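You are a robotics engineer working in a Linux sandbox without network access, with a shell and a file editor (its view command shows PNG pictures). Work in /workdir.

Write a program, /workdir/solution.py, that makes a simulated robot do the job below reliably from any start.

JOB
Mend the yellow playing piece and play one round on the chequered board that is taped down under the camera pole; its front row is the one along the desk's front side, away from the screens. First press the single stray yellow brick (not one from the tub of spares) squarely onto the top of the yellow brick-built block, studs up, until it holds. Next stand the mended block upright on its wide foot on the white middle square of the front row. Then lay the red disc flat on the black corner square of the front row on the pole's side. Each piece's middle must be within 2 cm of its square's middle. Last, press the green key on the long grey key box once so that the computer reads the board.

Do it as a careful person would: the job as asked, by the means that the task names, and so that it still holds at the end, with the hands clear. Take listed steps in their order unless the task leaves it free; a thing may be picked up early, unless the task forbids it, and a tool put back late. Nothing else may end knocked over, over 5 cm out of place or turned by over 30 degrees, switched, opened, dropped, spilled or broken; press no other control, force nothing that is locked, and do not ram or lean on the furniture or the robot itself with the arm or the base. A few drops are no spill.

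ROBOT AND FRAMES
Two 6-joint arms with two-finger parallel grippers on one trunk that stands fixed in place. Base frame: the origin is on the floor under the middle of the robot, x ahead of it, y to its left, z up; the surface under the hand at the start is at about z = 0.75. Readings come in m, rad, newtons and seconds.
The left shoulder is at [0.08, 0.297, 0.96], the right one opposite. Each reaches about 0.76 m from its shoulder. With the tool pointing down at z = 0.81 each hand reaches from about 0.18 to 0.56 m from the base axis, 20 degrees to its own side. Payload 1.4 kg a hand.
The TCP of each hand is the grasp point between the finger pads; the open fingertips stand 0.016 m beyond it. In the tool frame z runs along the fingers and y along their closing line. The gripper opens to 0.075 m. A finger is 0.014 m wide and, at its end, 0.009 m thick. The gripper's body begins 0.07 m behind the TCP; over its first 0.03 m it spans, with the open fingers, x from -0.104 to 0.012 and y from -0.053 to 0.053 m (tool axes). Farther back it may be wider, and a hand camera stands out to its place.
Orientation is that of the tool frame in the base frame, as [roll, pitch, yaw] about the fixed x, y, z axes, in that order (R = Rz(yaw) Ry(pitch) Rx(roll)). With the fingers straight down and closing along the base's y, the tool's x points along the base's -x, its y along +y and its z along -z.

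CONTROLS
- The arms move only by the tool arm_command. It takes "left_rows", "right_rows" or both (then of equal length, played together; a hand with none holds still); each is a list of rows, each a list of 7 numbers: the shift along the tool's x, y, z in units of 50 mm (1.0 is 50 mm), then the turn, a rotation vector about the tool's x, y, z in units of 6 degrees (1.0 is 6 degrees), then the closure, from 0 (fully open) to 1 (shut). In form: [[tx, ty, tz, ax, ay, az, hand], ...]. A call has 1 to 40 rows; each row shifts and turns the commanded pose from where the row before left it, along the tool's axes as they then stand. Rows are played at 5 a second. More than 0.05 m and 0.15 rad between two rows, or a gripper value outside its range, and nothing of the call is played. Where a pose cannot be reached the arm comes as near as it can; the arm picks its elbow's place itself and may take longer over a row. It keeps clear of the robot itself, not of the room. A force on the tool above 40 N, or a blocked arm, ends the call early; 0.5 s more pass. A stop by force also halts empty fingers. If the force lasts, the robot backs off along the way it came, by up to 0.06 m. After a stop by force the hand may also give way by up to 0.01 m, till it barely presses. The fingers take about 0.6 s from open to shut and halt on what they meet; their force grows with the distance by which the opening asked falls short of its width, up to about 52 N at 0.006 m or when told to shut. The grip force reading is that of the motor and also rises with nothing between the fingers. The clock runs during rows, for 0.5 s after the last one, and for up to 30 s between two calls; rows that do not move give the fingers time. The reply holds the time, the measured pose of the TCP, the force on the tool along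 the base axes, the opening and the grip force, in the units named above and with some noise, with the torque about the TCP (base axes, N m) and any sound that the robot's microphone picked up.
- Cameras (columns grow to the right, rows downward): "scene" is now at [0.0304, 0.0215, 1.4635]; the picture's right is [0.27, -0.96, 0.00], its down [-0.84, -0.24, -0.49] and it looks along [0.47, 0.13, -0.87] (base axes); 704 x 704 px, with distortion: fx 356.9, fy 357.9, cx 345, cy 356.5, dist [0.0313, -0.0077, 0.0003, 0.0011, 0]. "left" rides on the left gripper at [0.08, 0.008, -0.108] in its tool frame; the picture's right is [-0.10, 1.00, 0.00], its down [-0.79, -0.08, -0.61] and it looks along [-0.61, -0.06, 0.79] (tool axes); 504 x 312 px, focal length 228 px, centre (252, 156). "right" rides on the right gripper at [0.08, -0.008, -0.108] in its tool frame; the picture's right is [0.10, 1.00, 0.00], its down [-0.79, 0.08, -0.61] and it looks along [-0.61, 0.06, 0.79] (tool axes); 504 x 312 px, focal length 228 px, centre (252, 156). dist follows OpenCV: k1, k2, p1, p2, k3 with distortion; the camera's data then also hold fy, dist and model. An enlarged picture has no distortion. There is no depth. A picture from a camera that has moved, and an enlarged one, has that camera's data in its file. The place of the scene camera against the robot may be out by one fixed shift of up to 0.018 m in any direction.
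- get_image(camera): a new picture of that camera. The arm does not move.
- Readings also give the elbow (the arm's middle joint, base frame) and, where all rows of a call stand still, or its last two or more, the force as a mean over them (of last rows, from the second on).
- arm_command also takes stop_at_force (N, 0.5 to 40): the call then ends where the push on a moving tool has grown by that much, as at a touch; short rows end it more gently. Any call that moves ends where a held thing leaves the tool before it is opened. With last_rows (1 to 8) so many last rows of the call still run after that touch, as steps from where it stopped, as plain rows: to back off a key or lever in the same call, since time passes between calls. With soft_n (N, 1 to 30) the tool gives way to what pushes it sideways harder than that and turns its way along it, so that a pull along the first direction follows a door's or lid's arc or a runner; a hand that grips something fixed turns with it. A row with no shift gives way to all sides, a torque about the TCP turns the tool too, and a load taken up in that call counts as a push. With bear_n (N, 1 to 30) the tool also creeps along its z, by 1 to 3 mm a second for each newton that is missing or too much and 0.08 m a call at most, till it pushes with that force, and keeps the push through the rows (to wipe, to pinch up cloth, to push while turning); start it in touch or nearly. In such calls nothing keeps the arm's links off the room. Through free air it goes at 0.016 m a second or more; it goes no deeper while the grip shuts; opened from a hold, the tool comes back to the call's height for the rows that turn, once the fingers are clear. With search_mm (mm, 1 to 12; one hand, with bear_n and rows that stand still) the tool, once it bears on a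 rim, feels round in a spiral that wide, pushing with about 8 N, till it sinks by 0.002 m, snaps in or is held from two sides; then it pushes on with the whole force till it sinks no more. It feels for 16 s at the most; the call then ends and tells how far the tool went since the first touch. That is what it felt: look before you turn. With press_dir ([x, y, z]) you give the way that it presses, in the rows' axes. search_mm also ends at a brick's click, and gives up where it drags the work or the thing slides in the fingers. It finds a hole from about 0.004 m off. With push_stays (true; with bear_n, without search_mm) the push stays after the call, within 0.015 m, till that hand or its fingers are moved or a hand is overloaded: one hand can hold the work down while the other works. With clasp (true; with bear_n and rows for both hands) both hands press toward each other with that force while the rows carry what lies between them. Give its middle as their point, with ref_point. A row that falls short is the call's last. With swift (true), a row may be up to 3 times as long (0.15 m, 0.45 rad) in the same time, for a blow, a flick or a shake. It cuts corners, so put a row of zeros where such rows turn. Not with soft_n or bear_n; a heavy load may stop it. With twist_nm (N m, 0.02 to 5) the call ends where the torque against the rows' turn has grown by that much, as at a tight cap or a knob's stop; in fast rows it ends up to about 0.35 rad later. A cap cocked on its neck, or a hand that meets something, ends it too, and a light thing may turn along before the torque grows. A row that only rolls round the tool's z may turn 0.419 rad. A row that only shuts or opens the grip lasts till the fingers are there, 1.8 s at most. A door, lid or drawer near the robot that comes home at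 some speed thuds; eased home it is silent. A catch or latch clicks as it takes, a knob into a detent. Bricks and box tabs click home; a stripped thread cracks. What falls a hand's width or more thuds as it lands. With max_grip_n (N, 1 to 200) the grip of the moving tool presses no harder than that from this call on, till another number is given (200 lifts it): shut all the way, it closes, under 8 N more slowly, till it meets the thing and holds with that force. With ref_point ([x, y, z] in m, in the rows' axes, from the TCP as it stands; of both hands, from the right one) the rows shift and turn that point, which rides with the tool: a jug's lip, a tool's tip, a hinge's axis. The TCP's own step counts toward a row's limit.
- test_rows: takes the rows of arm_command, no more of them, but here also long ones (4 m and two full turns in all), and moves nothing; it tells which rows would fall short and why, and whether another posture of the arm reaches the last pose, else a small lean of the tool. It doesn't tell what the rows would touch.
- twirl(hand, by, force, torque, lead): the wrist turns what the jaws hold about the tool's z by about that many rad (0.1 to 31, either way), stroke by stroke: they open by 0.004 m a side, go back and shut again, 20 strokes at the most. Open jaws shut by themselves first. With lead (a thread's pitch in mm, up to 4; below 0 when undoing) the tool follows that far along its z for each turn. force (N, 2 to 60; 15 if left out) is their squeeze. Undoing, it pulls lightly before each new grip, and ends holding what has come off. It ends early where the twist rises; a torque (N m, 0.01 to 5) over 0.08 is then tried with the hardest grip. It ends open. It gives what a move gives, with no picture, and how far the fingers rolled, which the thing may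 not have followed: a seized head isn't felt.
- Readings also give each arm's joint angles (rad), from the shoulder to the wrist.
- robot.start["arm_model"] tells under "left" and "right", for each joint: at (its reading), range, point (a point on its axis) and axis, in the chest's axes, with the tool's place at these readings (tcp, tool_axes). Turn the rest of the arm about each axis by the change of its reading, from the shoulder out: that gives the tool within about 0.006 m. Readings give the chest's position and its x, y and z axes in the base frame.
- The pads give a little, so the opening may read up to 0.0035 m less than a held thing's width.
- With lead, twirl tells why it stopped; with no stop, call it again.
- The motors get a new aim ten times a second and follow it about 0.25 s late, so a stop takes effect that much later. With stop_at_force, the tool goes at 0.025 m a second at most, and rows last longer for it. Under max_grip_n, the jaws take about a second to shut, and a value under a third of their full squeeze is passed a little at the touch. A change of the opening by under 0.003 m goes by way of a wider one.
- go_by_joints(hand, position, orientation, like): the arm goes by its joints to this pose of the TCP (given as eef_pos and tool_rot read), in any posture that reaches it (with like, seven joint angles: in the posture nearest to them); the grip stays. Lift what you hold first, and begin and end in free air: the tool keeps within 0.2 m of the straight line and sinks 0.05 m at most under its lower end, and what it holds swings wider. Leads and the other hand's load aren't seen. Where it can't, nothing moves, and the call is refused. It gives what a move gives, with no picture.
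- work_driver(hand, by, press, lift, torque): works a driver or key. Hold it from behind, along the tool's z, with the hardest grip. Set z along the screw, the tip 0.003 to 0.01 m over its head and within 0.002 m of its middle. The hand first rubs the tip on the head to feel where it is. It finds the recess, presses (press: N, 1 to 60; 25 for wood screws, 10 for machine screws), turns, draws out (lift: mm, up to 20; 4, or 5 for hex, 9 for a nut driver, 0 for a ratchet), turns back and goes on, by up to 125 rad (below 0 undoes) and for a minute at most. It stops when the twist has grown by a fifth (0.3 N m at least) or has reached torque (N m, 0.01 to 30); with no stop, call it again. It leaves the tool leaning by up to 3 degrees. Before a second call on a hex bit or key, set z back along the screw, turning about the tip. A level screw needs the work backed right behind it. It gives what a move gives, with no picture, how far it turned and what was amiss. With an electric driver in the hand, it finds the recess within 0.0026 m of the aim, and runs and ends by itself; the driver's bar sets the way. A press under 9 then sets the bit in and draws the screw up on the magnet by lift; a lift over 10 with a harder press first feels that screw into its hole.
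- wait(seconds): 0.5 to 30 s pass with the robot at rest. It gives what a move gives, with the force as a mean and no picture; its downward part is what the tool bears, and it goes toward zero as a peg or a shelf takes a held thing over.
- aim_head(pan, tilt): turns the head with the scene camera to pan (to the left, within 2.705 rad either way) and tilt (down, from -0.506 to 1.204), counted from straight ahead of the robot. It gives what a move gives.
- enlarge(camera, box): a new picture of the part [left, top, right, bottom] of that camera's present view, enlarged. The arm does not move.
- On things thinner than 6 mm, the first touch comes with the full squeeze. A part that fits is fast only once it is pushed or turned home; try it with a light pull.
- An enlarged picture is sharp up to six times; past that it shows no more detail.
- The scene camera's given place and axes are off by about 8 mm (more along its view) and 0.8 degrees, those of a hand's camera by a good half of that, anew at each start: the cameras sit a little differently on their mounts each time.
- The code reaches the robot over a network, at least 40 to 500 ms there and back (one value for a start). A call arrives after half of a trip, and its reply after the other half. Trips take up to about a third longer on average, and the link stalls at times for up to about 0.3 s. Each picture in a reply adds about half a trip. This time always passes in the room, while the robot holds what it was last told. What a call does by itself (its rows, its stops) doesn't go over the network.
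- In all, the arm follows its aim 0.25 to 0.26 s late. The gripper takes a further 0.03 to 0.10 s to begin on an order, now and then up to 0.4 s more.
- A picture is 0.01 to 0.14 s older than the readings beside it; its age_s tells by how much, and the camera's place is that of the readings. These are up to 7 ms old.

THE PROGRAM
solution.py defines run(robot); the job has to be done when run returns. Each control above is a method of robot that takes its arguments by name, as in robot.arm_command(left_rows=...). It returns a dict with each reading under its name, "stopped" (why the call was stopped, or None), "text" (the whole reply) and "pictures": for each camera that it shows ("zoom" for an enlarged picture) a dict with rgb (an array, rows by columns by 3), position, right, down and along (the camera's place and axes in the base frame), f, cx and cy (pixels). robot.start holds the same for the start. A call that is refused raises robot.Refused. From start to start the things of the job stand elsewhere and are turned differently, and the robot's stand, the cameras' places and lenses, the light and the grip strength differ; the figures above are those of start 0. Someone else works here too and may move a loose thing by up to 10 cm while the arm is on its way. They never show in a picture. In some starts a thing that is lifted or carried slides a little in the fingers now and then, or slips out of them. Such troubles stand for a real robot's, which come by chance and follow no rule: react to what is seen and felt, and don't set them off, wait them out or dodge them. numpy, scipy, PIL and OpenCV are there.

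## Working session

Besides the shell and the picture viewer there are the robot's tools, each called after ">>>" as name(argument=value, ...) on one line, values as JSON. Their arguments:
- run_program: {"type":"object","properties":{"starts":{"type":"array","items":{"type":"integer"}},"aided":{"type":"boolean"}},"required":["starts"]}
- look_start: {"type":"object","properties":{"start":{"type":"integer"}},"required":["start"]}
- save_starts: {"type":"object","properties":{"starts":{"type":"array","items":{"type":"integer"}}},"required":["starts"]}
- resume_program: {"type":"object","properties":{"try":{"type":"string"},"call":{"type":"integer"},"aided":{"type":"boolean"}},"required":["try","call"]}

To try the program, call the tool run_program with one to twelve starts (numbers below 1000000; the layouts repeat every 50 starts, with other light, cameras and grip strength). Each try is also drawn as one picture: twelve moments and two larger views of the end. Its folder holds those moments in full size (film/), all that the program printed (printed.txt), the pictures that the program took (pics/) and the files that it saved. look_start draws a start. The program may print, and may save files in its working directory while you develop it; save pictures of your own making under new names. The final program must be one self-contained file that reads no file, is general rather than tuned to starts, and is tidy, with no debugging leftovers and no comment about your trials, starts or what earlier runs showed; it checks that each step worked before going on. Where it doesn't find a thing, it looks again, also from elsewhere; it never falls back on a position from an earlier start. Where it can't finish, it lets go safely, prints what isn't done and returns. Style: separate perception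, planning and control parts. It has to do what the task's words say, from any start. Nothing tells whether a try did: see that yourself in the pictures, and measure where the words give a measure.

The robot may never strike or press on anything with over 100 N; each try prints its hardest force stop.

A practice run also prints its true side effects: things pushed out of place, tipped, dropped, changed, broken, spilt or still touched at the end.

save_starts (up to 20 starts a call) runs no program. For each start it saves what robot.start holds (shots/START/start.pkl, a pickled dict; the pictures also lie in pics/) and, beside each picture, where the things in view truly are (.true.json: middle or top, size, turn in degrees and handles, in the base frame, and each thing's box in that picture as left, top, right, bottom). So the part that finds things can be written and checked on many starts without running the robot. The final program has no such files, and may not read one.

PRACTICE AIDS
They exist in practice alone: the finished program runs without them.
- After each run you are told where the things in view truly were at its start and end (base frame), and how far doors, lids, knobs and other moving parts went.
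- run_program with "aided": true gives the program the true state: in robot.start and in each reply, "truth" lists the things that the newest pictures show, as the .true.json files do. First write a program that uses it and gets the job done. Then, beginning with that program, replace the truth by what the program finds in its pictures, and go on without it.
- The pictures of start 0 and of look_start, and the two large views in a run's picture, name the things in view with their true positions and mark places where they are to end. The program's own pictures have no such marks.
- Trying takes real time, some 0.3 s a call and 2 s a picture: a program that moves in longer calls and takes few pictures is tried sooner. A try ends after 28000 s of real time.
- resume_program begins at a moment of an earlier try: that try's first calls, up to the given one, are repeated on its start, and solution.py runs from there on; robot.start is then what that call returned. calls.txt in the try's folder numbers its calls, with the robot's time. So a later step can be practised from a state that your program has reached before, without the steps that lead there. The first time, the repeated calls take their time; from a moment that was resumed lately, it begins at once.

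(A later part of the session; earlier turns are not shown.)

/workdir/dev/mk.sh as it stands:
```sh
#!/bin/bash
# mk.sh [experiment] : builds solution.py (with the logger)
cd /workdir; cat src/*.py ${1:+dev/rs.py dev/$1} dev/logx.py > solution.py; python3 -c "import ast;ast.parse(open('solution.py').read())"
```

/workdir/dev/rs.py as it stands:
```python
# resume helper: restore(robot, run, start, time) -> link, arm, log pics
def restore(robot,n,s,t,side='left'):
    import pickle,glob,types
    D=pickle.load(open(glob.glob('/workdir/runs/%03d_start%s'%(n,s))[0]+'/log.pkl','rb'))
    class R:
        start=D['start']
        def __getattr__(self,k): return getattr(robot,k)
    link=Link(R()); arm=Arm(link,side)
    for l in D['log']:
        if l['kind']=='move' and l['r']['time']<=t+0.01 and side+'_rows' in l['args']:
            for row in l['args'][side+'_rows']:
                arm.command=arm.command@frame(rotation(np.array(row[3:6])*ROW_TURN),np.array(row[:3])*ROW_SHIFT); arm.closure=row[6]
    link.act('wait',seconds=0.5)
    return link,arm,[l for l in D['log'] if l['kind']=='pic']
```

```bash
cd /workdir; cp -r src old/src_059; dev/mk.sh
```

```text
(no output)
```

>>> run_program(starts=[184,134,102,119,192,194,195,196,198,101])

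```text
start 184: the program ran to its end; ended at 391 s after 256 calls; force stops 0; side effects: none; picture: runs/059_start184/film.png
truly, at the start (base frame, m): middle brick middle [0.181, 0.087, 0.774], turned 115.0 degrees; block middle [0.188, 0.09, 0.755], turned 115.0 degrees; front centre square top [0.529, 0.163, 0.753], turned -90.0 degrees; disc middle [0.334, -0.024, 0.753], turned 127.0 degrees; front right square top [0.529, 0.105, 0.753], turned -90.0 degrees; read key middle [0.549, -0.144, 0.782], slid to -0.0 (shut 0.0, open 0.002); top brick middle [0.32, 0.23, 0.755], turned -90.0 degrees; hint key middle [0.549, -0.178, 0.781], slid to -0.0 (shut 0.0, open 0.002); camera shutter middle [0.573, 0.141, 1.225], slid to 0.022 (shut 0.0, open 0.022); new key middle [0.549, -0.212, 0.781], slid to -0.0 (shut 0.0, open 0.002); key box middle [0.545, -0.22, 0.765], turned -90.0 degrees; save key middle [0.549, -0.246, 0.781], slid to -0.0 (shut 0.0, open 0.002)
truly, at the end (base frame, m): middle brick middle [0.526, 0.169, 0.777], turned 150.0 degrees; block middle [0.53, 0.176, 0.758], turned 150.0 degrees; front centre square top [0.529, 0.163, 0.753], turned -90.0 degrees; disc middle [0.527, 0.1, 0.756], turned 115.0 degrees; front right square top [0.529, 0.105, 0.753], turned -90.0 degrees; read key middle [0.549, -0.144, 0.782], slid to -0.0 (shut 0.0, open 0.002); level dial middle [0.547, -0.29, 0.788], turned to 0.0 degrees (shut 0.0, open 70.0); save key middle [0.549, -0.246, 0.781], slid to -0.0 (shut 0.0, open 0.002); new key middle [0.549, -0.212, 0.781], slid to -0.0 (shut 0.0, open 0.002); key box middle [0.545, -0.22, 0.765], turned -90.0 degrees; white wire middle [0.55, 0.5, 0.754]; piece tray middle [0.575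, -0.435, 0.761], turned -90.0 degrees; top brick middle [0.526, 0.169, 0.787], turned -30.0 degrees; lower brick middle [0.526, 0.169, 0.768], turned 150.0 degrees; hint key middle [0.549, -0.178, 0.781], slid to -0.0 (shut 0.0, open 0.002); foot brick middle [0.522, 0.162, 0.758], turned 150.0 degrees
truly, parts that move: read key slides from 0 (shut) to 2 (open) mm: -0 at the start, -0 to 1.5 on the way, -0 at the end; hint key slides from 0 (shut) to 2 (open) mm: -0 at the start, -0 to -0 on the way, -0 at the end; camera shutter slides from 0 (shut) to 22 (open) mm: 22 at the start, 22 to 22 on the way, 22 at the end; new key slides from 0 (shut) to 2 (open) mm: -0 at the start, -0 to -0 on the way, -0 at the end; save key slides from 0 (shut) to 2 (open) mm: -0 at the start, -0 to -0 on the way, -0 at the end; level dial turns from 0 (shut) to 70 (open) degrees: 0 at the start, 0 to 0 on the way, 0 at the end; upright monitor power key slides from 0 (shut) to 2 (open) mm: -0 at the start, -0 to -0 on the way, -0 at the end
t166 press<press_home snap 
t375 sink<tap click 
All steps are done.

start 134: the program ran to its end; ended at 394 s after 261 calls; force stops 0; side effects: none; picture: runs/059_start134/film.png
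truly, at the start (base frame, m): middle brick middle [0.181, 0.087, 0.774], turned 115.0 degrees; front centre square top [0.529, 0.163, 0.753], turned -90.0 degrees; disc middle [0.334, -0.024, 0.753], turned 127.0 degrees; front right square top [0.529, 0.105, 0.753], turned -90.0 degrees; read key middle [0.549, -0.144, 0.782], slid to -0.0 (shut 0.0, open 0.002); top brick middle [0.32, 0.23, 0.755], turned -90.0 degrees; hint key middle [0.549, -0.178, 0.781], slid to -0.0 (shut 0.0, open 0.002); new key middle [0.549, -0.212, 0.781], slid to -0.0 (shut 0.0, open 0.002); key box middle [0.545, -0.22, 0.765], turned -90.0 degrees; save key middle [0.549, -0.246, 0.781], slid to -0.0 (shut 0.0, open 0.002); level dial middle [0.547, -0.29, 0.788], turned to 0.0 degrees (shut 0.0, open 70.0); camera shutter middle [0.573, 0.141, 1.225], slid to 0.022 (shut 0.0, open 0.022); white wire middle [0.55, 0.5, 0.754]; camera lead middle [0.709, -0.126, 1.079]; red wire middle [0.589, 0.518, 0.754]; blue data plug middle [0.669, 0.459, 0.758], turned -62.0 degrees
truly, at the end (base frame, m): middle brick middle [0.526, 0.169, 0.777], turned -30.0 degrees; block middle [0.522, 0.162, 0.758], turned -30.0 degrees; front centre square top [0.529, 0.163, 0.753], turned -90.0 degrees; disc middle [0.527, 0.099, 0.756], turned 114.0 degrees; front right square top [0.529, 0.105, 0.753], turned -90.0 degrees; read key middle [0.549, -0.144, 0.782], slid to -0.0 (shut 0.0, open 0.002); level dial middle [0.547, -0.29, 0.788], turned to 0.0 degrees (shut 0.0, open 70.0); save key middle [0.549, -0.246, 0.781], slid to -0.0 (shut 0.0, open 0.002); new key middle [0.549, -0.212, 0.781], slid to -0.0 (shut 0.0, open 0.002); white wire middle [0.55, 0.5, 0.754]; key box middle [0.545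, -0.22, 0.765], turned -90.0 degrees; piece tray middle [0.575, -0.435, 0.761], turned -90.0 degrees; top brick middle [0.526, 0.169, 0.787], turned 150.0 degrees; lower brick middle [0.526, 0.169, 0.768], turned -30.0 degrees; hint key middle [0.549, -0.178, 0.781], slid to -0.0 (shut 0.0, open 0.002); foot brick middle [0.531, 0.176, 0.758], turned -30.0 degrees
truly, parts that move: read key slides from 0 (shut) to 2 (open) mm: -0 at the start, -0 to 1.5 on the way, -0 at the end; hint key slides from 0 (shut) to 2 (open) mm: -0 at the start, -0 to -0 on the way, -0 at the end; new key slides from 0 (shut) to 2 (open) mm: -0 at the start, -0 to -0 on the way, -0 at the end; save key slides from 0 (shut) to 2 (open) mm: -0 at the start, -0 to -0 on the way, -0 at the end; level dial turns from 0 (shut) to 70 (open) degrees: 0 at the start, 0 to 0 on the way, 0 at the end; camera shutter slides from 0 (shut) to 22 (open) mm: 22 at the start, 22 to 22 on the way, 22 at the end; upright monitor power key slides from 0 (shut) to 2 (open) mm: -0 at the start, -0 to -0 on the way, -0 at the end
t166 press<press_home snap 
t378 sink<tap click 
All steps are done.

start 102: the program ran to its end; ended at 390 s after 255 calls; force stops 0; side effects: none; picture: runs/059_start102/film.png
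truly, at the start (base frame, m): middle brick middle [0.187, 0.055, 0.774], turned 100.0 degrees; block middle [0.195, 0.056, 0.755], turned 100.0 degrees; front centre square top [0.529, 0.113, 0.753], turned -90.0 degrees; disc middle [0.338, -0.135, 0.753], turned 99.0 degrees; front right square top [0.529, 0.055, 0.753], turned -90.0 degrees; read key middle [0.549, -0.194, 0.782], slid to -0.0 (shut 0.0, open 0.002); top brick middle [0.32, 0.18, 0.755], turned -90.0 degrees; hint key middle [0.549, -0.228, 0.781], slid to -0.0 (shut 0.0, open 0.002); new key middle [0.549, -0.262, 0.781], slid to -0.0 (shut 0.0, open 0.002); key box middle [0.545, -0.27, 0.765], turned -90.0 degrees; save key middle [0.549, -0.296, 0.781], slid to -0.0 (shut 0.0, open 0.002); camera shutter middle [0.573, 0.091, 1.225], slid to 0.022 (shut 0.0, open 0.022); level dial middle [0.547, -0.34, 0.788], turned to 0.0 degrees (shut 0.0, open 70.0); camera lead middle [0.709, -0.176, 1.079]
truly, at the end (base frame, m): middle brick middle [0.529, 0.118, 0.777], turned -30.0 degrees; block middle [0.525, 0.111, 0.758], turned -30.0 degrees; front centre square top [0.529, 0.113, 0.753], turned -90.0 degrees; disc middle [0.529, 0.052, 0.756], turned 105.0 degrees; front right square top [0.529, 0.055, 0.753], turned -90.0 degrees; read key middle [0.549, -0.194, 0.782], slid to -0.0 (shut 0.0, open 0.002); level dial middle [0.547, -0.34, 0.788], turned to 0.0 degrees (shut 0.0, open 70.0); save key middle [0.549, -0.296, 0.781], slid to -0.0 (shut 0.0, open 0.002); new key middle [0.549, -0.262, 0.781], slid to -0.0 (shut 0.0, open 0.002); key box middle [0.545, -0.27, 0.765], turned -90.0 degrees; white wire middle [0.55, 0.45, 0.754]; hint key middle [0.549, -0.228, 0.781], slid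 to -0.0 (shut 0.0, open 0.002); piece tray middle [0.575, -0.485, 0.761], turned -90.0 degrees; red wire middle [0.589, 0.468, 0.754]; top brick middle [0.529, 0.118, 0.787], turned 150.0 degrees; lower brick middle [0.529, 0.118, 0.768], turned -30.0 degrees
truly, parts that move: read key slides from 0 (shut) to 2 (open) mm: -0 at the start, -0 to 1.5 on the way, -0 at the end; hint key slides from 0 (shut) to 2 (open) mm: -0 at the start, -0 to -0 on the way, -0 at the end; new key slides from 0 (shut) to 2 (open) mm: -0 at the start, -0 to -0 on the way, -0 at the end; save key slides from 0 (shut) to 2 (open) mm: -0 at the start, -0 to -0 on the way, -0 at the end; camera shutter slides from 0 (shut) to 22 (open) mm: 22 at the start, 22 to 22 on the way, 22 at the end; level dial turns from 0 (shut) to 70 (open) degrees: 0 at the start, 0 to 0 on the way, 0 at the end; upright monitor power key slides from 0 (shut) to 2 (open) mm: -0 at the start, -0 to -0 on the way, -0 at the end
t163 press<press_home snap 
t375 sink<tap click 
All steps are done.

start 119: the program ran to its end; ended at 374 s after 260 calls; force stops 0; side effects: none; picture: runs/059_start119/film.png
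truly, at the start (base frame, m): middle brick middle [0.232, -0.044, 0.774], turned -89.0 degrees; block middle [0.224, -0.044, 0.755], turned -89.0 degrees; front centre square top [0.529, 0.063, 0.753], turned -90.0 degrees; disc middle [0.211, -0.139, 0.753], turned 61.0 degrees; front right square top [0.529, 0.005, 0.753], turned -90.0 degrees; read key middle [0.549, -0.244, 0.782], slid to -0.0 (shut 0.0, open 0.002); top brick middle [0.32, 0.13, 0.755], turned -90.0 degrees; hint key middle [0.549, -0.278, 0.781], slid to -0.0 (shut 0.0, open 0.002); new key middle [0.549, -0.312, 0.781], slid to -0.0 (shut 0.0, open 0.002); save key middle [0.549, -0.346, 0.781], slid to -0.0 (shut 0.0, open 0.002); key box middle [0.545, -0.32, 0.765], turned -90.0 degrees; level dial middle [0.547, -0.39, 0.788], turned to 0.0 degrees (shut 0.0, open 70.0); camera lead middle [0.709, -0.226, 1.079]; camera shutter middle [0.573, 0.041, 1.225], slid to 0.022 (shut 0.0, open 0.022); piece tray middle [0.575, -0.535, 0.761], turned -90.0 degrees; key box lead middle [0.74, -0.328, 0.754]
truly, at the end (base frame, m): middle brick middle [0.53, 0.065, 0.777], turned -30.0 degrees; block middle [0.526, 0.058, 0.758], turned -30.0 degrees; front centre square top [0.529, 0.063, 0.753], turned -90.0 degrees; disc middle [0.531, -0.001, 0.756], turned 10.0 degrees; front right square top [0.529, 0.005, 0.753], turned -90.0 degrees; read key middle [0.549, -0.244, 0.782], slid to -0.0 (shut 0.0, open 0.002); level dial middle [0.547, -0.39, 0.788], turned to 0.0 degrees (shut 0.0, open 70.0); save key middle [0.549, -0.346, 0.781], slid to -0.0 (shut 0.0, open 0.002); new key middle [0.549, -0.312, 0.781], slid to -0.0 (shut 0.0, open 0.002); key box middle [0.545, -0.32, 0.765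], turned -90.0 degrees; hint key middle [0.549, -0.278, 0.781], slid to -0.0 (shut 0.0, open 0.002); white wire middle [0.55, 0.4, 0.754]; red wire middle [0.589, 0.418, 0.754]; piece tray middle [0.575, -0.535, 0.761], turned -90.0 degrees; top brick middle [0.53, 0.065, 0.787], turned -30.0 degrees
truly, parts that move: read key slides from 0 (shut) to 2 (open) mm: -0 at the start, -0 to 1.5 on the way, -0 at the end; hint key slides from 0 (shut) to 2 (open) mm: -0 at the start, -0 to -0 on the way, -0 at the end; new key slides from 0 (shut) to 2 (open) mm: -0 at the start, -0 to -0 on the way, -0 at the end; save key slides from 0 (shut) to 2 (open) mm: -0 at the start, -0 to -0 on the way, -0 at the end; level dial turns from 0 (shut) to 70 (open) degrees: 0 at the start, 0 to 0 on the way, 0 at the end; camera shutter slides from 0 (shut) to 22 (open) mm: 22 at the start, 22 to 22 on the way, 22 at the end; wide monitor power key slides from 0 (shut) to 2 (open) mm: -0 at the start, -0 to -0 on the way, -0 at the end; upright monitor power key slides from 0 (shut) to 2 (open) mm: -0 at the start, -0 to -0 on the way, -0 at the end
t66 press<press_home snap 
t266 descend<run_in  stopped in row 8 (right hand): the held thing left the tool; the commanded pose 
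Setback: stopped in row 8 (right hand): the held thing left the tool; the commanded pose is now the measured one
t360 sink<tap click 
All steps are done.

start 192: the program ran to its end; ended at 312 s after 202 calls; force stops 0; side effects: none; picture: runs/059_start192/film.png
truly, at the start (base frame, m): middle brick middle [0.406, -0.064, 0.774], turned 13.0 degrees; block middle [0.408, -0.072, 0.755], turned 13.0 degrees; front centre square top [0.579, 0.063, 0.753], turned -90.0 degrees; disc middle [0.398, -0.151, 0.753], turned 115.0 degrees; front right square top [0.579, 0.005, 0.753], turned -90.0 degrees; top brick middle [0.37, 0.13, 0.755], turned -90.0 degrees; lower brick middle [0.406, -0.064, 0.764], turned 13.0 degrees; foot brick middle [0.404, -0.056, 0.755], turned 13.0 degrees; hint key middle [0.599, -0.278, 0.781], slid to -0.0 (shut 0.0, open 0.002); new key middle [0.599, -0.312, 0.781], slid to -0.0 (shut 0.0, open 0.002); key box middle [0.595, -0.32, 0.765], turned -90.0 degrees; camera shutter middle [0.623, 0.041, 1.225], slid to 0.022 (shut 0.0, open 0.022); save key middle [0.599, -0.346, 0.781], slid to -0.0 (shut 0.0, open 0.002); level dial middle [0.597, -0.39, 0.788], turned to 0.0 degrees (shut 0.0, open 70.0); white wire middle [0.6, 0.4, 0.754]
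truly, at the end (base frame, m): middle brick middle [0.578, 0.063, 0.777], turned 60.0 degrees; block middle [0.585, 0.059, 0.758], turned 60.0 degrees; front centre square top [0.579, 0.063, 0.753], turned -90.0 degrees; disc middle [0.58, 0.001, 0.756], turned 68.0 degrees; front right square top [0.579, 0.005, 0.753], turned -90.0 degrees; read key middle [0.599, -0.244, 0.782], slid to -0.0 (shut 0.0, open 0.002); level dial middle [0.597, -0.39, 0.788], turned to 0.0 degrees (shut 0.0, open 70.0); save key middle [0.599, -0.346, 0.781], slid to -0.0 (shut 0.0, open 0.002); new key middle [0.599, -0.312, 0.781], slid to -0.0 (shut 0.0, open 0.002); key box middle [0.595, -0.32, 0.765], turned -90.0 degrees; hint key middle [0.599, -0.278, 0.781], slid to -0.0 (shut 0.0, open 0.002); white wire middle [0.6, 0.4, 0.754]; red wire middle [0.639, 0.418, 0.754]; computer mouse middle [0.57, 0.635, 0.769], turned -82.0 degrees
truly, parts that move: hint key slides from 0 (shut) to 2 (open) mm: -0 at the start, -0 to -0 on the way, -0 at the end; new key slides from 0 (shut) to 2 (open) mm: -0 at the start, -0 to -0 on the way, -0 at the end; camera shutter slides from 0 (shut) to 22 (open) mm: 22 at the start, 22 to 22 on the way, 22 at the end; save key slides from 0 (shut) to 2 (open) mm: -0 at the start, -0 to -0 on the way, -0 at the end; level dial turns from 0 (shut) to 70 (open) degrees: 0 at the start, 0 to 0 on the way, 0 at the end; read key slides from 0 (shut) to 2 (open) mm: -0 at the start, -0 to 1.5 on the way, -0 at the end; upright monitor power key slides from 0 (shut) to 2 (open) mm: -0 at the start, -0 to -0 on the way, -0 at the end; brighter key slides from 0 (shut) to 2 (open) mm: -0 at the start, -0 to -0 on the way, -0 at the end
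t88 press<press_home snap 
t295 sink<tap click 
All steps are done.

start 194: the program ran to its end; ended at 597 s after 350 calls; force stops 0; side effects: none; picture: runs/059_start194/film.png
truly, at the start (base frame, m): middle brick middle [0.298, -0.034, 0.774], turned -157.0 degrees; block middle [0.295, -0.027, 0.755], turned -157.0 degrees; front centre square top [0.479, 0.113, 0.753], turned -90.0 degrees; disc middle [0.286, -0.099, 0.753], turned -65.0 degrees; front right square top [0.479, 0.055, 0.753], turned -90.0 degrees; read key middle [0.499, -0.194, 0.782], slid to -0.0 (shut 0.0, open 0.002); top brick middle [0.27, 0.18, 0.755], turned -90.0 degrees; lower brick middle [0.298, -0.034, 0.764], turned -157.0 degrees; foot brick middle [0.301, -0.041, 0.755], turned -157.0 degrees; hint key middle [0.499, -0.228, 0.781], slid to -0.0 (shut 0.0, open 0.002); camera shutter middle [0.523, 0.091, 1.225], slid to 0.022 (shut 0.0, open 0.022); key box middle [0.495, -0.27, 0.765], turned -90.0 degrees; save key middle [0.499, -0.296, 0.781], slid to -0.0 (shut 0.0, open 0.002); level dial middle [0.497, -0.34, 0.788], turned to 0.0 degrees (shut 0.0, open 70.0); white wire middle [0.5, 0.45, 0.754]; camera lead middle [0.659, -0.176, 1.079]
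truly, at the end (base frame, m): middle brick middle [0.48, 0.118, 0.777], turned 150.0 degrees; block middle [0.484, 0.125, 0.758], turned 150.0 degrees; front centre square top [0.479, 0.113, 0.753], turned -90.0 degrees; disc middle [0.48, 0.051, 0.756], turned 129.0 degrees; front right square top [0.479, 0.055, 0.753], turned -90.0 degrees; read key middle [0.499, -0.194, 0.782], slid to -0.0 (shut 0.0, open 0.002); level dial middle [0.497, -0.34, 0.788], turned to 0.0 degrees (shut 0.0, open 70.0); save key middle [0.499, -0.296, 0.781], slid to -0.0 (shut 0.0, open 0.002); new key middle [0.499, -0.262, 0.781], slid to -0.0 (shut 0.0, open 0.002); key box middle [0.495, -0.27, 0.765], turned -90.0 degrees; white wire middle [0.5, 0.45, 0.754]; hint key middle [0.499, -0.228, 0.781], slid to -0.0 (shut 0.0, open 0.002); piece tray middle [0.525, -0.485, 0.761], turned -90.0 degrees; red wire middle [0.539, 0.468, 0.754]; top brick middle [0.48, 0.118, 0.787], turned -30.0 degrees; lower brick middle [0.48, 0.118, 0.768], turned 150.0 degrees
truly, parts that move: read key slides from 0 (shut) to 2 (open) mm: -0 at the start, -0 to 1.5 on the way, -0 at the end; hint key slides from 0 (shut) to 2 (open) mm: -0 at the start, -0 to -0 on the way, -0 at the end; camera shutter slides from 0 (shut) to 22 (open) mm: 22 at the start, 22 to 22 on the way, 22 at the end; save key slides from 0 (shut) to 2 (open) mm: -0 at the start, -0 to -0 on the way, -0 at the end; level dial turns from 0 (shut) to 70 (open) degrees: 0 at the start, 0 to 0 on the way, 0 at the end; new key slides from 0 (shut) to 2 (open) mm: -0 at the start, -0 to -0 on the way, -0 at the end
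Setback: the brick does not hold
t335 press<press_home snap 
t579 sink<tap click 
All steps are done.

start 195: the program ran to its end; ended at 397 s after 250 calls; force stops 0; side effects: none; picture: runs/059_start195/film.png
truly, at the start (base frame, m): middle brick middle [0.213, 0.026, 0.774], turned 38.0 degrees; block middle [0.218, 0.02, 0.755], turned 38.0 degrees; front centre square top [0.479, 0.113, 0.753], turned -90.0 degrees; disc middle [0.292, -0.166, 0.753], turned 17.0 degrees; front right square top [0.479, 0.055, 0.753], turned -90.0 degrees; read key middle [0.499, -0.194, 0.782], slid to -0.0 (shut 0.0, open 0.002); top brick middle [0.27, 0.18, 0.755], turned -90.0 degrees; foot brick middle [0.208, 0.032, 0.755], turned 38.0 degrees; hint key middle [0.499, -0.228, 0.781], slid to -0.0 (shut 0.0, open 0.002); new key middle [0.499, -0.262, 0.781], slid to -0.0 (shut 0.0, open 0.002); key box middle [0.495, -0.27, 0.765], turned -90.0 degrees; save key middle [0.499, -0.296, 0.781], slid to -0.0 (shut 0.0, open 0.002); camera shutter middle [0.523, 0.091, 1.225], slid to 0.022 (shut 0.0, open 0.022); level dial middle [0.497, -0.34, 0.788], turned to 0.0 degrees (shut 0.0, open 70.0); camera lead middle [0.659, -0.176, 1.079]; white wire middle [0.5, 0.45, 0.754]
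truly, at the end (base frame, m): middle brick middle [0.478, 0.117, 0.777], turned -120.0 degrees; block middle [0.471, 0.121, 0.758], turned -120.0 degrees; front centre square top [0.479, 0.113, 0.753], turned -90.0 degrees; disc middle [0.479, 0.053, 0.756], turned 14.0 degrees; front right square top [0.479, 0.055, 0.753], turned -90.0 degrees; read key middle [0.499, -0.194, 0.782], slid to -0.0 (shut 0.0, open 0.002); level dial middle [0.497, -0.34, 0.788], turned to 0.0 degrees (shut 0.0, open 70.0); save key middle [0.499, -0.296, 0.781], slid to -0.0 (shut 0.0, open 0.002); new key middle [0.499, -0.262, 0.781], slid to -0.0 (shut 0.0, open 0.002); key box middle [0.495, -0.27, 0.765], turned -90.0 degrees; white wire middle [0.5, 0.45, 0.754]; hint key middle [0.499, -0.228, 0.781], slid to -0.0 (shut 0.0, open 0.002); piece tray middle [0.525, -0.485, 0.761], turned -90.0 degrees; red wire middle [0.539, 0.468, 0.754]; top brick middle [0.478, 0.117, 0.787], turned -120.0 degrees; lower brick middle [0.478, 0.117, 0.768], turned -120.0 degrees
truly, parts that move: read key slides from 0 (shut) to 2 (open) mm: -0 at the start, -0 to 1.5 on the way, -0 at the end; hint key slides from 0 (shut) to 2 (open) mm: -0 at the start, -0 to -0 on the way, -0 at the end; new key slides from 0 (shut) to 2 (open) mm: -0 at the start, -0 to -0 on the way, -0 at the end; save key slides from 0 (shut) to 2 (open) mm: -0 at the start, -0 to -0 on the way, -0 at the end; camera shutter slides from 0 (shut) to 22 (open) mm: 22 at the start, 22 to 22 on the way, 22 at the end; level dial turns from 0 (shut) to 70 (open) degrees: 0 at the start, 0 to 0 on the way, 0 at the end; upright monitor power key slides from 0 (shut) to 2 (open) mm: -0 at the start, -0 to -0 on the way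, -0 at the end
t68 press<press_home snap 
t382 sink<tap click 
All steps are done.

start 196: the program ran to its end; ended at 365 s after 193 calls; force stops 0; side effects: none; picture: runs/059_start196/film.png
truly, at the start (base frame, m): middle brick middle [0.303, 0.065, 0.774], turned 63.0 degrees; block middle [0.31, 0.061, 0.755], turned 63.0 degrees; front centre square top [0.529, 0.113, 0.753], turned -90.0 degrees; disc middle [0.373, -0.172, 0.753], turned -29.0 degrees; front right square top [0.529, 0.055, 0.753], turned -90.0 degrees; read key middle [0.549, -0.194, 0.782], slid to -0.0 (shut 0.0, open 0.002); top brick middle [0.32, 0.18, 0.755], turned -90.0 degrees; lower brick middle [0.303, 0.065, 0.764], turned 63.0 degrees; foot brick middle [0.296, 0.069, 0.755], turned 63.0 degrees; hint key middle [0.549, -0.228, 0.781], slid to -0.0 (shut 0.0, open 0.002); new key middle [0.549, -0.262, 0.781], slid to -0.0 (shut 0.0, open 0.002); key box middle [0.545, -0.27, 0.765], turned -90.0 degrees; save key middle [0.549, -0.296, 0.781], slid to -0.0 (shut 0.0, open 0.002); camera shutter middle [0.573, 0.091, 1.225], slid to 0.022 (shut 0.0, open 0.022); level dial middle [0.547, -0.34, 0.788], turned to 0.0 degrees (shut 0.0, open 70.0); white wire middle [0.55, 0.45, 0.754]
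truly, at the end (base frame, m): middle brick middle [0.53, 0.114, 0.777], turned 165.0 degrees; block middle [0.532, 0.121, 0.758], turned 165.0 degrees; front centre square top [0.529, 0.113, 0.753], turned -90.0 degrees; disc middle [0.53, 0.051, 0.756], turned 61.0 degrees; front right square top [0.529, 0.055, 0.753], turned -90.0 degrees; read key middle [0.549, -0.194, 0.782], slid to -0.0 (shut 0.0, open 0.002); level dial middle [0.547, -0.34, 0.788], turned to 0.0 degrees (shut 0.0, open 70.0); save key middle [0.549, -0.296, 0.781], slid to -0.0 (shut 0.0, open 0.002); new key middle [0.549, -0.262, 0.781], slid to -0.0 (shut 0.0, open 0.002); key box middle [0.545, -0.27, 0.765], turned -90.0 degrees; white wire middle [0.55, 0.45, 0.754]; hint key middle [0.549, -0.228, 0.781], slid to -0.0 (shut 0.0, open 0.002); piece tray middle [0.575, -0.485, 0.761], turned -90.0 degrees; red wire middle [0.589, 0.468, 0.754]; top brick middle [0.53, 0.114, 0.787], turned -15.0 degrees; lower brick middle [0.53, 0.114, 0.768], turned 165.0 degrees
truly, parts that move: read key slides from 0 (shut) to 2 (open) mm: -0 at the start, -0 to 1.5 on the way, -0 at the end; hint key slides from 0 (shut) to 2 (open) mm: -0 at the start, -0 to -0 on the way, -0 at the end; new key slides from 0 (shut) to 2 (open) mm: -0 at the start, -0 to -0 on the way, -0 at the end; save key slides from 0 (shut) to 2 (open) mm: -0 at the start, -0 to -0 on the way, -0 at the end; camera shutter slides from 0 (shut) to 22 (open) mm: 22 at the start, 22 to 22 on the way, 22 at the end; level dial turns from 0 (shut) to 70 (open) degrees: 0 at the start, 0 to 0 on the way, 0 at the end
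t88 press<press_home snap 
t345 sink<tap click 
All steps are done.

start 198: the program ran to its end; ended at 318 s after 203 calls; force stops 0; side effects: none; picture: runs/059_start198/film.png
truly, at the start (base frame, m): middle brick middle [0.284, 0.084, 0.774], turned -151.0 degrees; block middle [0.28, 0.091, 0.755], turned -151.0 degrees; front centre square top [0.579, 0.163, 0.753], turned -90.0 degrees; disc middle [0.364, 0.045, 0.753], turned -111.0 degrees; front right square top [0.579, 0.105, 0.753], turned -90.0 degrees; read key middle [0.599, -0.144, 0.782], slid to -0.0 (shut 0.0, open 0.002); lower brick middle [0.284, 0.084, 0.764], turned -151.0 degrees; foot brick middle [0.288, 0.077, 0.755], turned -151.0 degrees; top brick middle [0.37, 0.23, 0.755], turned -90.0 degrees; camera shutter middle [0.623, 0.141, 1.225], slid to 0.022 (shut 0.0, open 0.022); hint key middle [0.599, -0.178, 0.781], slid to -0.0 (shut 0.0, open 0.002); new key middle [0.599, -0.212, 0.781], slid to -0.0 (shut 0.0, open 0.002); key box middle [0.595, -0.22, 0.765], turned -90.0 degrees; save key middle [0.599, -0.246, 0.781], slid to -0.0 (shut 0.0, open 0.002)
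truly, at the end (base frame, m): middle brick middle [0.579, 0.166, 0.777], turned -105.0 degrees; block middle [0.571, 0.168, 0.758], turned -105.0 degrees; front centre square top [0.579, 0.163, 0.753], turned -90.0 degrees; disc middle [0.581, 0.096, 0.756], turned -129.0 degrees; front right square top [0.579, 0.105, 0.753], turned -90.0 degrees; read key middle [0.599, -0.144, 0.782], slid to -0.0 (shut 0.0, open 0.002); level dial middle [0.597, -0.29, 0.788], turned to 0.0 degrees (shut 0.0, open 70.0); save key middle [0.599, -0.246, 0.781], slid to -0.0 (shut 0.0, open 0.002); white wire middle [0.6, 0.5, 0.754]; new key middle [0.599, -0.212, 0.781], slid to -0.0 (shut 0.0, open 0.002); key box middle [0.595, -0.22, 0.765], turned -90.0 degrees; top brick middle [0.579, 0.166, 0.787], turned -105.0 degrees; piece tray middle [0.625, -0.435, 0.761], turned -90.0 degrees; lower brick middle [0.579, 0.166, 0.768], turned -105.0 degrees; hint key middle [0.599, -0.178, 0.781], slid to -0.0 (shut 0.0, open 0.002); foot brick middle [0.587, 0.164, 0.758], turned -105.0 degrees
truly, parts that move: read key slides from 0 (shut) to 2 (open) mm: -0 at the start, -0 to 1.5 on the way, -0 at the end; camera shutter slides from 0 (shut) to 22 (open) mm: 22 at the start, 22 to 22 on the way, 22 at the end; hint key slides from 0 (shut) to 2 (open) mm: -0 at the start, -0 to -0 on the way, -0 at the end; new key slides from 0 (shut) to 2 (open) mm: -0 at the start, -0 to -0 on the way, -0 at the end; save key slides from 0 (shut) to 2 (open) mm: -0 at the start, -0 to -0 on the way, -0 at the end; level dial turns from 0 (shut) to 70 (open) degrees: 0 at the start, 0 to 0 on the way, 0 at the end; upright monitor power key slides from 0 (shut) to 2 (open) mm: -0 at the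 start, -0 to -0 on the way, -0 at the end
t86 press<press_home snap 
t302 sink<tap click 
All steps are done.

start 101: the program ran to its end; ended at 435 s after 270 calls; force stops 0; side effects: none; picture: runs/059_start101/film.png
truly, at the start (base frame, m): middle brick middle [0.368, 0.158, 0.774], turned -154.0 degrees; block middle [0.364, 0.165, 0.755], turned -154.0 degrees; front centre square top [0.479, 0.163, 0.753], turned -90.0 degrees; disc middle [0.221, -0.052, 0.753], turned -60.0 degrees; front right square top [0.479, 0.105, 0.753], turned -90.0 degrees; read key middle [0.499, -0.144, 0.782], slid to -0.0 (shut 0.0, open 0.002); lower brick middle [0.368, 0.158, 0.764], turned -154.0 degrees; top brick middle [0.27, 0.23, 0.755], turned -90.0 degrees; foot brick middle [0.372, 0.151, 0.755], turned -154.0 degrees; hint key middle [0.499, -0.178, 0.781], slid to -0.0 (shut 0.0, open 0.002); new key middle [0.499, -0.212, 0.781], slid to -0.0 (shut 0.0, open 0.002); key box middle [0.495, -0.22, 0.765], turned -90.0 degrees; save key middle [0.499, -0.246, 0.781], slid to -0.0 (shut 0.0, open 0.002); camera shutter middle [0.523, 0.141, 1.225], slid to 0.022 (shut 0.0, open 0.022); level dial middle [0.497, -0.29, 0.788], turned to 0.0 degrees (shut 0.0, open 70.0); white wire middle [0.5, 0.501, 0.754]
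truly, at the end (base frame, m): middle brick middle [0.476, 0.166, 0.777], turned -105.0 degrees; block middle [0.468, 0.168, 0.758], turned -105.0 degrees; front centre square top [0.479, 0.163, 0.753], turned -90.0 degrees; disc middle [0.478, 0.102, 0.756], turned 31.0 degrees; front right square top [0.479, 0.105, 0.753], turned -90.0 degrees; read key middle [0.499, -0.144, 0.782], slid to -0.0 (shut 0.0, open 0.002); level dial middle [0.497, -0.29, 0.788], turned to 0.0 degrees (shut 0.0, open 70.0); save key middle [0.499, -0.246, 0.781], slid to -0.0 (shut 0.0, open 0.002); white wire middle [0.5, 0.501, 0.754]; piece tray middle [0.525, -0.435, 0.761], turned -90.0 degrees; new key middle [0.499, -0.212, 0.781], slid to -0.0 (shut 0.0, open 0.002); key box middle [0.495, -0.22, 0.765], turned -90.0 degrees; top brick middle [0.476, 0.166, 0.787], turned 75.0 degrees; lower brick middle [0.476, 0.166, 0.768], turned -105.0 degrees; hint key middle [0.499, -0.178, 0.781], slid to -0.0 (shut 0.0, open 0.002); foot brick middle [0.483, 0.164, 0.758], turned -105.0 degrees
truly, parts that move: read key slides from 0 (shut) to 2 (open) mm: -0 at the start, -0 to 1.5 on the way, -0 at the end; hint key slides from 0 (shut) to 2 (open) mm: -0 at the start, -0 to -0 on the way, -0 at the end; new key slides from 0 (shut) to 2 (open) mm: -0 at the start, -0 to -0 on the way, -0 at the end; save key slides from 0 (shut) to 2 (open) mm: -0 at the start, -0 to -0 on the way, -0 at the end; camera shutter slides from 0 (shut) to 22 (open) mm: 22 at the start, 22 to 22 on the way, 22 at the end; level dial turns from 0 (shut) to 70 (open) degrees: 0 at the start, 0 to 0 on the way, 0 at the end; computer power key slides from 0 (shut) to 2 (open) mm: -0 at the start, -0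 to -0 on the way, -0 at the end
t87 press<press_home snap 
Setback: the right arm cannot go there
t419 sink<tap click 
All steps are done.
```

```bash
cd /workdir; grep -v "touch_down\|find_pieces" runs/059_start194/trace.txt | sed -n 12,200p | cut -c1-150
```

```text
plan_transfer brick left m1.19 w16 hold [  -0.   -0. -180.] goal [ 311.6  -36.9  778.8   -0.     0.  -156.8]
  m23 l travel<sight t38 [284.3 176.  828.5] F1.4 op29.5   
  m24 l travel<sight t40 [284.3 176.  828.5] F1.4 op29.5   
 p13 sight_piece e95 o0.88 up1.0 BRICK 0.75 [267.7 172.1 749.2  -2.2   4.6  89.9]
  m27 l straddle<grip t42 [271.5 172.4 827.2] F0.9 op29.5   
  m28 l descend<run_in t44 [272.1 171.5 789.7] F1.6 op29.5   
  m29 l descend<run_in t47 [270.  173.5 783.1] F2.0 op29.5   
 p14 track_piece e110 o0.92 up1.0 BRICK 0.74 [267.5 173.2 748.3  -2.5  -1.4  90.5]
  m31 l sink<straddle t49 [270.1 173.7 768.7] F1.6 op29.5   
 p15 track_piece e111 o0.92 up1.0 BRICK 0.76 [267.3 173.6 748.1  -2.4  -0.8  90.5]
  m33 l sink<straddle t51 [270.  173.7 768.2] F1.8 op29.5   
  m34 l set_opening<grip t52 [269.2 174.7 767. ] F2.7 op14.4   
  m35 l rise<pick_up t55 [267. 176. 803.] F-2.5 op14.4   
 p16 gauge_hold edges BRICK 0.72 [265.5 176.3 787.   -1.9   5.2  90.3]
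gauge_hold [  -0.8   -0.1  -16.     0.    -0.1 -180. ]
  m37 l travel<carry_over t64 [313.6 -34.4 821.5] F0.1 op14.4   
  m38 l travel<carry_over t65 [313.7 -34.4 821.5] F0.3 op14.4   
 p17 gauge_hold edges BRICK 0.76 [ 311.7  -35.1  807.4   -1.4    1.  -157.1]
gauge_hold [ -2.1   0.3 -14.1  -0.    1.4 180. ]
 p19 sight_piece e165 o0.94 up1.0 BLOCK 0.64 [294.8 -42.9 753.6  -1.8  -0.2  22.9]
  m42 l descend<run_in t70 [298.6 -42.6 817.9] F1.8 op14.4   
  m43 l descend<run_in t72 [295.  -39.3 806.1] F0.8 op14.4   
  m44 l descend<run_in t74 [296.2 -41.1 807.2] F0.3 op14.4   
 p20 gauge_hold edges BRICK 0.72 [ 295.1  -42.   792.2   -2.4   -0.8 -157.5]
gauge_hold [ -1.5   0.1 -14.9  -0.    0.9 180. ]
 p21 track_piece e222 o0.92 up1.0 BLOCK 0.72 [294.7 -43.1 753.3  -1.9  -0.8  22.9]
  m47 l descend<run_in t78 [297.1 -41.8 801.6] F1.8 op14.4   
  m48 l descend<run_in t80 [295.6 -40.4 799.7] F1.4 op14.4   
  m49 l descend<run_in t83 [296.9 -41.8 799.9] F1.1 op14.4   
 p22 track_piece e237 o0.93 up1.0 BLOCK 0.75 [294.6 -43.2 753.1  -2.3  -1.3  22.8]
  m51 l descend<run_in t86 [295.7 -40.3 798.2] F0.8 op14.4   
 p23 track_piece e227 o0.93 up1.0 BLOCK 0.74 [294.6 -42.7 753.1  -2.3  -0.7  22.9]
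  m53 l sink<seat_brick t88 [295.7 -40.8 797.5] F2.4 op14.4   
 p24 gauge_seat edges BRICK 0.66 [ 295.2  -41.9  782.1   -2.8   -2.7 -157.8]
 p24 gauge_seat e224 o0.93 up1.0 BLOCK 0.71 [294.5 -43.1 752.9  -1.9   0.1  23.3]
gauge_seat [-0.2 -0.1  1.2  2.   2.2 -1.1]
  m55 l press<press_home t91 [295.2 -39.7 794.6] F15.1 op14.4   
  m56 l press<press_home t93 [295.3 -41.3 797.1] F3.9 op14.4   
 p25 gauge_hold edges BRICK 0.68 [ 294.2  -42.   782.2   -1.3   -0.8 -157.4]
 p25 gauge_hold BRICK NONE ['0.75']
gauge_hold [ -1.5   0.3 -14.9   0.    0.8 180. ]
  m58 l rise<holds t96 [293.5 -38.2 805.8] F-2.5 op14.4   
 p26 gauge_hold edges BRICK 0.72 [ 292.5  -38.9  790.9   -1.5   -1.3 -157.6]
gauge_hold [ -1.4   0.1 -14.9  -0.   -0.1 180. ]
 p27 track_piece e204 o0.93 up1.0 BLOCK 0.69 [292.5 -40.9 753.9  -2.1  -0.9  22.9]
 p27 track_piece e207 o0.93 up1.0 BLOCK 0.69 [292.5 -40.9 753.9  -2.   -0.9  22.9]
  m61 l descend<run_in t100 [293.7 -38.5 802.8] F1.6 op14.4   
  m62 l descend<run_in t102 [293.5 -38.5 800. ] F1.9 op14.4   
 p28 track_piece e210 o0.93 up1.0 BLOCK 0.71 [292.2 -41.1 753.2  -1.6  -0.9  23. ]
  m64 l sink<seat_brick t105 [293.6 -38.6 797.2] F3.5 op14.4   
 p29 gauge_seat edges BRICK 0.63 [ 292.8  -39.5  781.8   -1.5   -1.  -156.5]
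 p29 gauge_seat e222 o0.93 up1.0 BLOCK 0.71 [292.2 -40.4 752.5  -1.2  -0.8  23. ]
gauge_seat [-0.6  0.   1.2  0.3  0.1  0.5]
  m66 l press<press_home t108 [293.  -37.9 794. ] F17.6 op14.4   
  m67 l press<press_home t110 [293.3 -39.2 797. ] F3.9 op14.4   
 p30 gauge_hold edges BRICK 0.68 [ 292.5  -39.9  781.5   -1.3   -1.1 -156.2]
 p30 gauge_hold BRICK NONE ['0.00']
gauge_hold [  -1.     0.2  -15.5    0.    -0.7 -180. ]
  m69 l rise<holds t113 [291.  -36.2 805.9] F-2.7 op14.4   
 p31 gauge_hold edges BRICK 0.70 [ 289.8  -37.   790.8   -1.7   -0.2 -156.7]
 p31 gauge_hold BRICK NONE ['0.00']
gauge_hold [ -1.2   0.1 -15.1  -0.   -0.1 180. ]
 p32 track_piece e215 o0.95 up1.0 BLOCK 0.70 [289.2 -38.1 753.4  -1.5  -0.7  23. ]
 p32 track_piece e214 o0.95 up1.0 BLOCK 0.70 [289.2 -38.1 753.4  -1.4  -0.7  23. ]
  m72 l descend<run_in t116 [290.9 -35.9 801. ] F1.7 op14.4   
  m73 l descend<run_in t119 [289.1 -34.8 798.3] F1.3 op14.4   
  m74 l descend<run_in t121 [291.8 -37.3 800.4] F1.8 op14.4   
 p33 track_piece e189 o0.94 up1.0 BLOCK 0.71 [287.6 -36.4 752.9  -1.7  -0.8  23.2]
  m76 l descend<run_in t124 [288.5 -35.1 798.6] F1.0 op14.4   
  m77 l descend<run_in t127 [289.1 -35.  799.4] F1.4 op14.4   
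 p34 track_piece e224 o0.94 up1.0 BLOCK 0.72 [287.  -36.8 753.   -1.1  -0.6  23.1]
  m79 l sink<seat_brick t129 [288.5 -35.  797.1] F3.4 op14.4   
 p35 gauge_seat edges BRICK 0.65 [ 287.7  -35.6  781.6   -0.9   -1.1 -156.5]
 p35 gauge_seat e224 o0.93 up1.0 BLOCK 0.72 [286.9 -37.1 752.8  -0.8  -0.8  23. ]
gauge_seat [-0.8 -0.6  1.2  0.2  0.3  0.5]
  m81 l rise<seat_brick t132 [285.5 -31.3 800.9] F-2.7 op14.4   
 p36 gauge_hold edges BRICK 0.67 [ 284.2  -31.8  785.8   -0.6   -0.4 -156.7]
 p36 gauge_hold BRICK NONE []
gauge_hold [ -1.2   0.2 -15.1  -0.   -0.5 180. ]
 p37 track_piece e200 o0.93 up1.0 BLOCK 0.73 [284.3 -33.8 753.9  -1.5  -0.9  22.3]
  m84 l descend<run_in t136 [286.1 -33.2 802.9] F1.6 op14.4   
  m85 l descend<run_in t138 [283.8 -30.7 798. ] F0.8 op14.4   
  m86 l descend<run_in t140 [284.8 -32.5 798.9] F1.1 op14.4   
 p38 track_piece e241 o0.93 up1.0 BLOCK 0.75 [282.5 -33.2 753.2  -1.9  -0.9  22.2]
  m88 l descend<run_in t143 [283.9 -33.  801. ] F1.7 op14.4   
  m89 l descend<run_in t146 [283.5 -32.3 801.7] F1.6 op14.4   
  m90 l descend<run_in t148 [282.9 -31.1 799.6] F1.1 op14.4   
 p39 track_piece e214 o0.91 up1.0 BLOCK 0.72 [283.8 -34.7 753.3  -1.   -1.2  22.5]
  m92 l descend<run_in t151 [285.8 -33.2 800.7] F1.6 op14.4   
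  m93 l descend<run_in t153 [286.2 -34.4 801.1] F1.9 op14.4   
  m94 l descend<run_in t156 [285.4 -34.6 800.3] F1.8 op14.4   
 p40 track_piece e236 o0.93 up1.0 BLOCK 0.74 [283.4 -34.9 752.7  -1.5  -0.6  22.4]
  m96 l sink<seat_brick t158 [284.7 -33.7 797. ] F3.8 op14.4   
 p41 gauge_seat edges BRICK 0.68 [ 283.8  -34.1  781.4    0.1   -0.6 -157.3]
 p41 gauge_seat e227 o0.93 up1.0 BLOCK 0.74 [283.2 -35.7 752.5  -1.8  -1.3  22. ]
gauge_seat [-0.8 -0.2  1.2 -2.   0.1  0.7]
  m98 l press<press_home t161 [284.8 -33.3 793.6] F18.3 op14.4   
  m99 l press<press_home t163 [284.9 -34.8 796.6] F4.7 op14.4   
 p42 gauge_hold edges BRICK 0.68 [ 283.9  -35.3  781.2   -0.2   -0.4 -157.4]
 p42 gauge_hold BRICK NONE []
gauge_hold [ -1.1   0.1 -15.4   0.   -0.2 180. ]
  m101 l rise<holds t166 [282.5 -32.3 805.4] F-2.8 op14.4   
 p43 gauge_hold edges BRICK 0.68 [ 281.3  -32.7  790.    -0.2    0.2 -157.8]
 p43 gauge_hold BRICK NONE ['0.00']
gauge_hold [ -1.1   0.1 -15.4  -0.   -0.2 180. ]
 p44 track_piece e209 o0.92 up1.0 BLOCK 0.71 [280.5 -34.1 753.9  -1.5  -0.7  22.2]
 p44 track_piece e190 o0.92 up1.0 BLOCK 0.71 [280.5 -34.1 753.9  -1.4  -0.6  22.2]
  m104 l descend<run_in t170 [281.3 -33.  801.4] F2.1 op14.4   
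 p45 track_piece e249 o0.92 up1.0 BLOCK 0.76 [280.5 -34.4 753.   -2.   -0.9  22.1]
  m106 l sink<seat_brick t173 [281.5 -33.5 796.9] F4.1 op14.4   
 p46 gauge_seat edges BRICK 0.66 [ 280.2  -33.7  781.7    1.     0.2 -157.1]
 p46 gauge_seat e232 o0.94 up1.0 BLOCK 0.72 [279.7 -35.4 752.5  -2.5  -0.4  21.9]
gauge_seat [-0.3 -0.2  1.2 -3.5  0.8  1. ]
  m108 l press<press_home t176 [281.4 -32.9 793.9] F18.4 op14.4   
  m109 l press<press_home t178 [281.3 -34.2 796.7] F3.8 op14.4   
 p47 gauge_hold edges BRICK 0.68 [ 279.7  -34.6  781.9    0.7    0.9 -157.5]
 p47 gauge_hold BRICK NONE []
gauge_hold [  -1.6    0.4  -14.8    0.     0.2 -180. ]
  m111 l rise<holds t181 [280.  -32.2 806.3] F-2.1 op14.4   
 p48 gauge_hold edges BRICK 0.68 [ 278.6  -32.7  791.1   -0.9    0.2 -158.2]
 p48 gauge_hold BRICK NONE []
gauge_hold [ -1.3   0.1 -15.2  -0.   -0.2 180. ]
 p49 track_piece e207 o0.94 up1.0 BLOCK 0.71 [276.9 -32.8 753.7  -1.8  -0.7  21.7]
 p49 track_piece e196 o0.94 up1.0 BLOCK 0.72 [276.9 -32.8 753.5  -2.1   0.2  21.6]
PRINT Setback: the brick does not hold
  m114 l rise<give_up t184 [278.3 -30.3 824.1] F-1.7 op14.4   
  m115 l travel<give_up t193 [266.3 172.  816.9] F-1.3 op14.4   
  m116 l travel<give_up t194 [266.3 172.  816.9] F-0.7 op14.4   
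  m117 l descend<run_in t196 [267.6 171.  807.8] F1.4 op14.4   
  m118 l descend<run_in t198 [267.9 172.4 804. ] F2.3 op14.4   
  m159 l set_opening<let_go t255 [271.4 171.7 766.1] F3.2 op23.3   
  m160 l rise<release t257 [269.8 172.4 826.2] F-2.4 op23.3   
  m161 l rise<recover t260 [268.8 172.5 886.4] F-2.6 op23.3   
  m162 l travel<park t269 [260.  377.6 965.8] F-2.2 op23.3   
  m163 l travel<park t270 [260.1 377.6 965.9] F-2.1 op23.3   
explain_fits block [285.  -29.1 750.   -0.    0.   21.8]; brick [275.4 172.9 750.   -0.    0.   90.5]; disc [ 291.2 -103.5  750.    -0.     0.    -0. 
plan_transfer brick left m1.09 w16 hold [  -0.   -0. -180.] goal [ 285.   -29.1  778.8   -0.     0.  -158.2]
  m172 l travel<sight t288 [275.9 172.3 826. ] F-0.1 op29.3   
  m173 l travel<sight t289 [275.9 172.2 826. ] F0.7 op29.3   
 p57 sight_piece e112 o0.93 up1.0 BRICK 0.75 [269.5 171.6 749.8  -1.9   0.9  89.9]
  m176 l straddle<grip t292 [270.4 171.7 823.3] F-1.2 op29.3   
  m177 l descend<run_in t294 [272.  171.3 788. ] F2.5 op29.3   
  m178 l descend<run_in t297 [270.6 170.9 785.3] F1.9 op29.3   
  m179 l descend<run_in t299 [269.7 173.1 784.4] F1.8 op29.3   
 p58 track_piece e117 o0.92 up1.0 BRICK 0.78 [269.4 172.5 749.   -1.8  -1.   90.5]
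  m181 l sink<straddle t301 [269.  172.9 769.9] F2.1 op29.3   
 p59 track_piece e108 o0.93 up1.0 BRICK 0.75 [268.7 172.1 748.5  -2.3  -1.2  90.4]
  m183 l sink<straddle t303 [268.6 173.2 768.9] F1.8 op29.3   
  m184 l set_opening<grip t305 [268.3 173.3 768.7] F2.0 op14.6   
  m185 l rise<pick_up t307 [267.4 173.3 803.5] F-3.2 op14.6   
 p60 gauge_hold edges BRICK 0.72 [267.3 172.5 783.3  -1.7  -0.6  89.6]
gauge_hold [  0.3   0.2 -20.2   0.   -0.4 180. ]
  m187 l travel<carry_over t316 [291.1 -27.4 824.6] F-0.2 op14.6   
  m188 l travel<carry_over t317 [291.1 -27.5 824.6] F-0.3 op14.6   
 p61 gauge_hold edges BRICK 0.76 [ 290.7  -27.6  805.2   -0.9    0.5 -158.9]
gauge_hold [ -0.3   0.2 -19.4  -0.    0.5 180. ]
 p63 sight_piece e186 o0.91 up1.0 BLOCK 0.70 [276.5 -33.1 753.9  -1.6  -0.3  21.5]
  m192 l descend<run_in t322 [279.2 -35.3 822.2] F1.6 op14.6   
  m193 l descend<run_in t324 [275.9 -30.7 813.3] F1.0 op14.6   
 p64 gauge_hold edges BRICK 0.68 [ 276.8  -30.9  792.7   -0.8   -2.1 -159.2]
 p64 gauge_hold BRICK NONE []
gauge_hold [  0.7   0.  -20.6   0.   -1.5 180. ]
 p65 track_piece e243 o0.95 up1.0 BLOCK 0.74 [276.9 -33.5 753.   -2.6  -0.2  21.5]
  m196 l descend<run_in t328 [277.3 -31.6 805.9] F1.6 op14.6   
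  m197 l descend<run_in t330 [277.1 -30.6 804.5] F1.7 op14.6   
 p66 track_piece e227 o0.94 up1.0 BLOCK 0.73 [276.7 -32.7 753.4  -1.3  -0.8  21.7]
  m199 l sink<seat_brick t332 [276.9 -30.9 801.4] F3.0 op14.6   
 p67 gauge_seat edges BRICK 0.72 [ 274.7  -32.1  783.9   -3.2    2.5 -159.3]
 p67 gauge_seat e233 o0.91 up1.0 BLOCK 0.73 [276.5 -33.1 752.8  -2.6  -1.1  21.4]
gauge_seat [ 0.6 -0.   1.2 -0.7 -3.5 -0.5]
  m201 l press<press_home t335 [278.1 -29.5 798.1] F15.4 op14.6  snap 
  m202 l press<press_home t337 [277.2 -31.1 800.4] F2.9 op14.6   
 p68 gauge_hold edges BRICK 0.73 [ 276.4  -31.6  780.8   -0.8    1.7 -158. ]
gauge_hold [  -0.1    0.5  -19.6    0.    -0.6 -180. ]
  m204 l rise<holds t340 [275.5 -29.3 809.8] F-2.5 op14.6   
 p69 gauge_hold edges BRICK 0.70 [ 274.2  -29.8  790.6   -0.8    2.4 -158.5]
gauge_hold [ -0.5   0.4 -19.2   0.   -0.2 180. ]
 p70 track_piece e253 o0.92 up1.0 BLOCK 0.77 [273.5 -31.2 762.2  -3.    2.1  21.1]
 p70 track_piece e244 o0.92 up1.0 BLOCK 0.77 [273.5 -31.2 762.2  -3.1   2.1  21.1]
  m207 l descend<run_in t344 [277.6 -31.2 805.3] F1.1 op14.6   
  m216 l set_opening<let_go t356 [276.1 -30.3 800.8] F1.0 op23.4   
  m217 l rise<release t358 [275.1 -29.1 857.2] F-2.5 op23.4   
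  m218 l travel<park t365 [263.7 376.3 969.3] F0.7 op23.4   
explain_fits mended block [278.7 -27.  750.   -0.    0.   21.7]; disc [ 287.7 -104.3  750.    -0.     0.     0. ]
plan_transfer mended block left m1.17 w32 hold [-0.  0. 90.] goal [479.8 110.4 753.    0.    0.  -29.6]
  m227 l travel<sight t379 [280.6 -27.4 825.7] F0.2 op45.3   
 p78 sight_piece e298 o0.93 up1.0 MENDED 0.76 [272.9 -30.7 752.8  -2.5  -0.3  21.3]
  m230 l straddle<grip t381 [275.8 -27.8 821.3] F-1.1 op45.3   
  m231 l descend<run_in t384 [275.2 -30.9 822. ] F1.4 op45.3   
```

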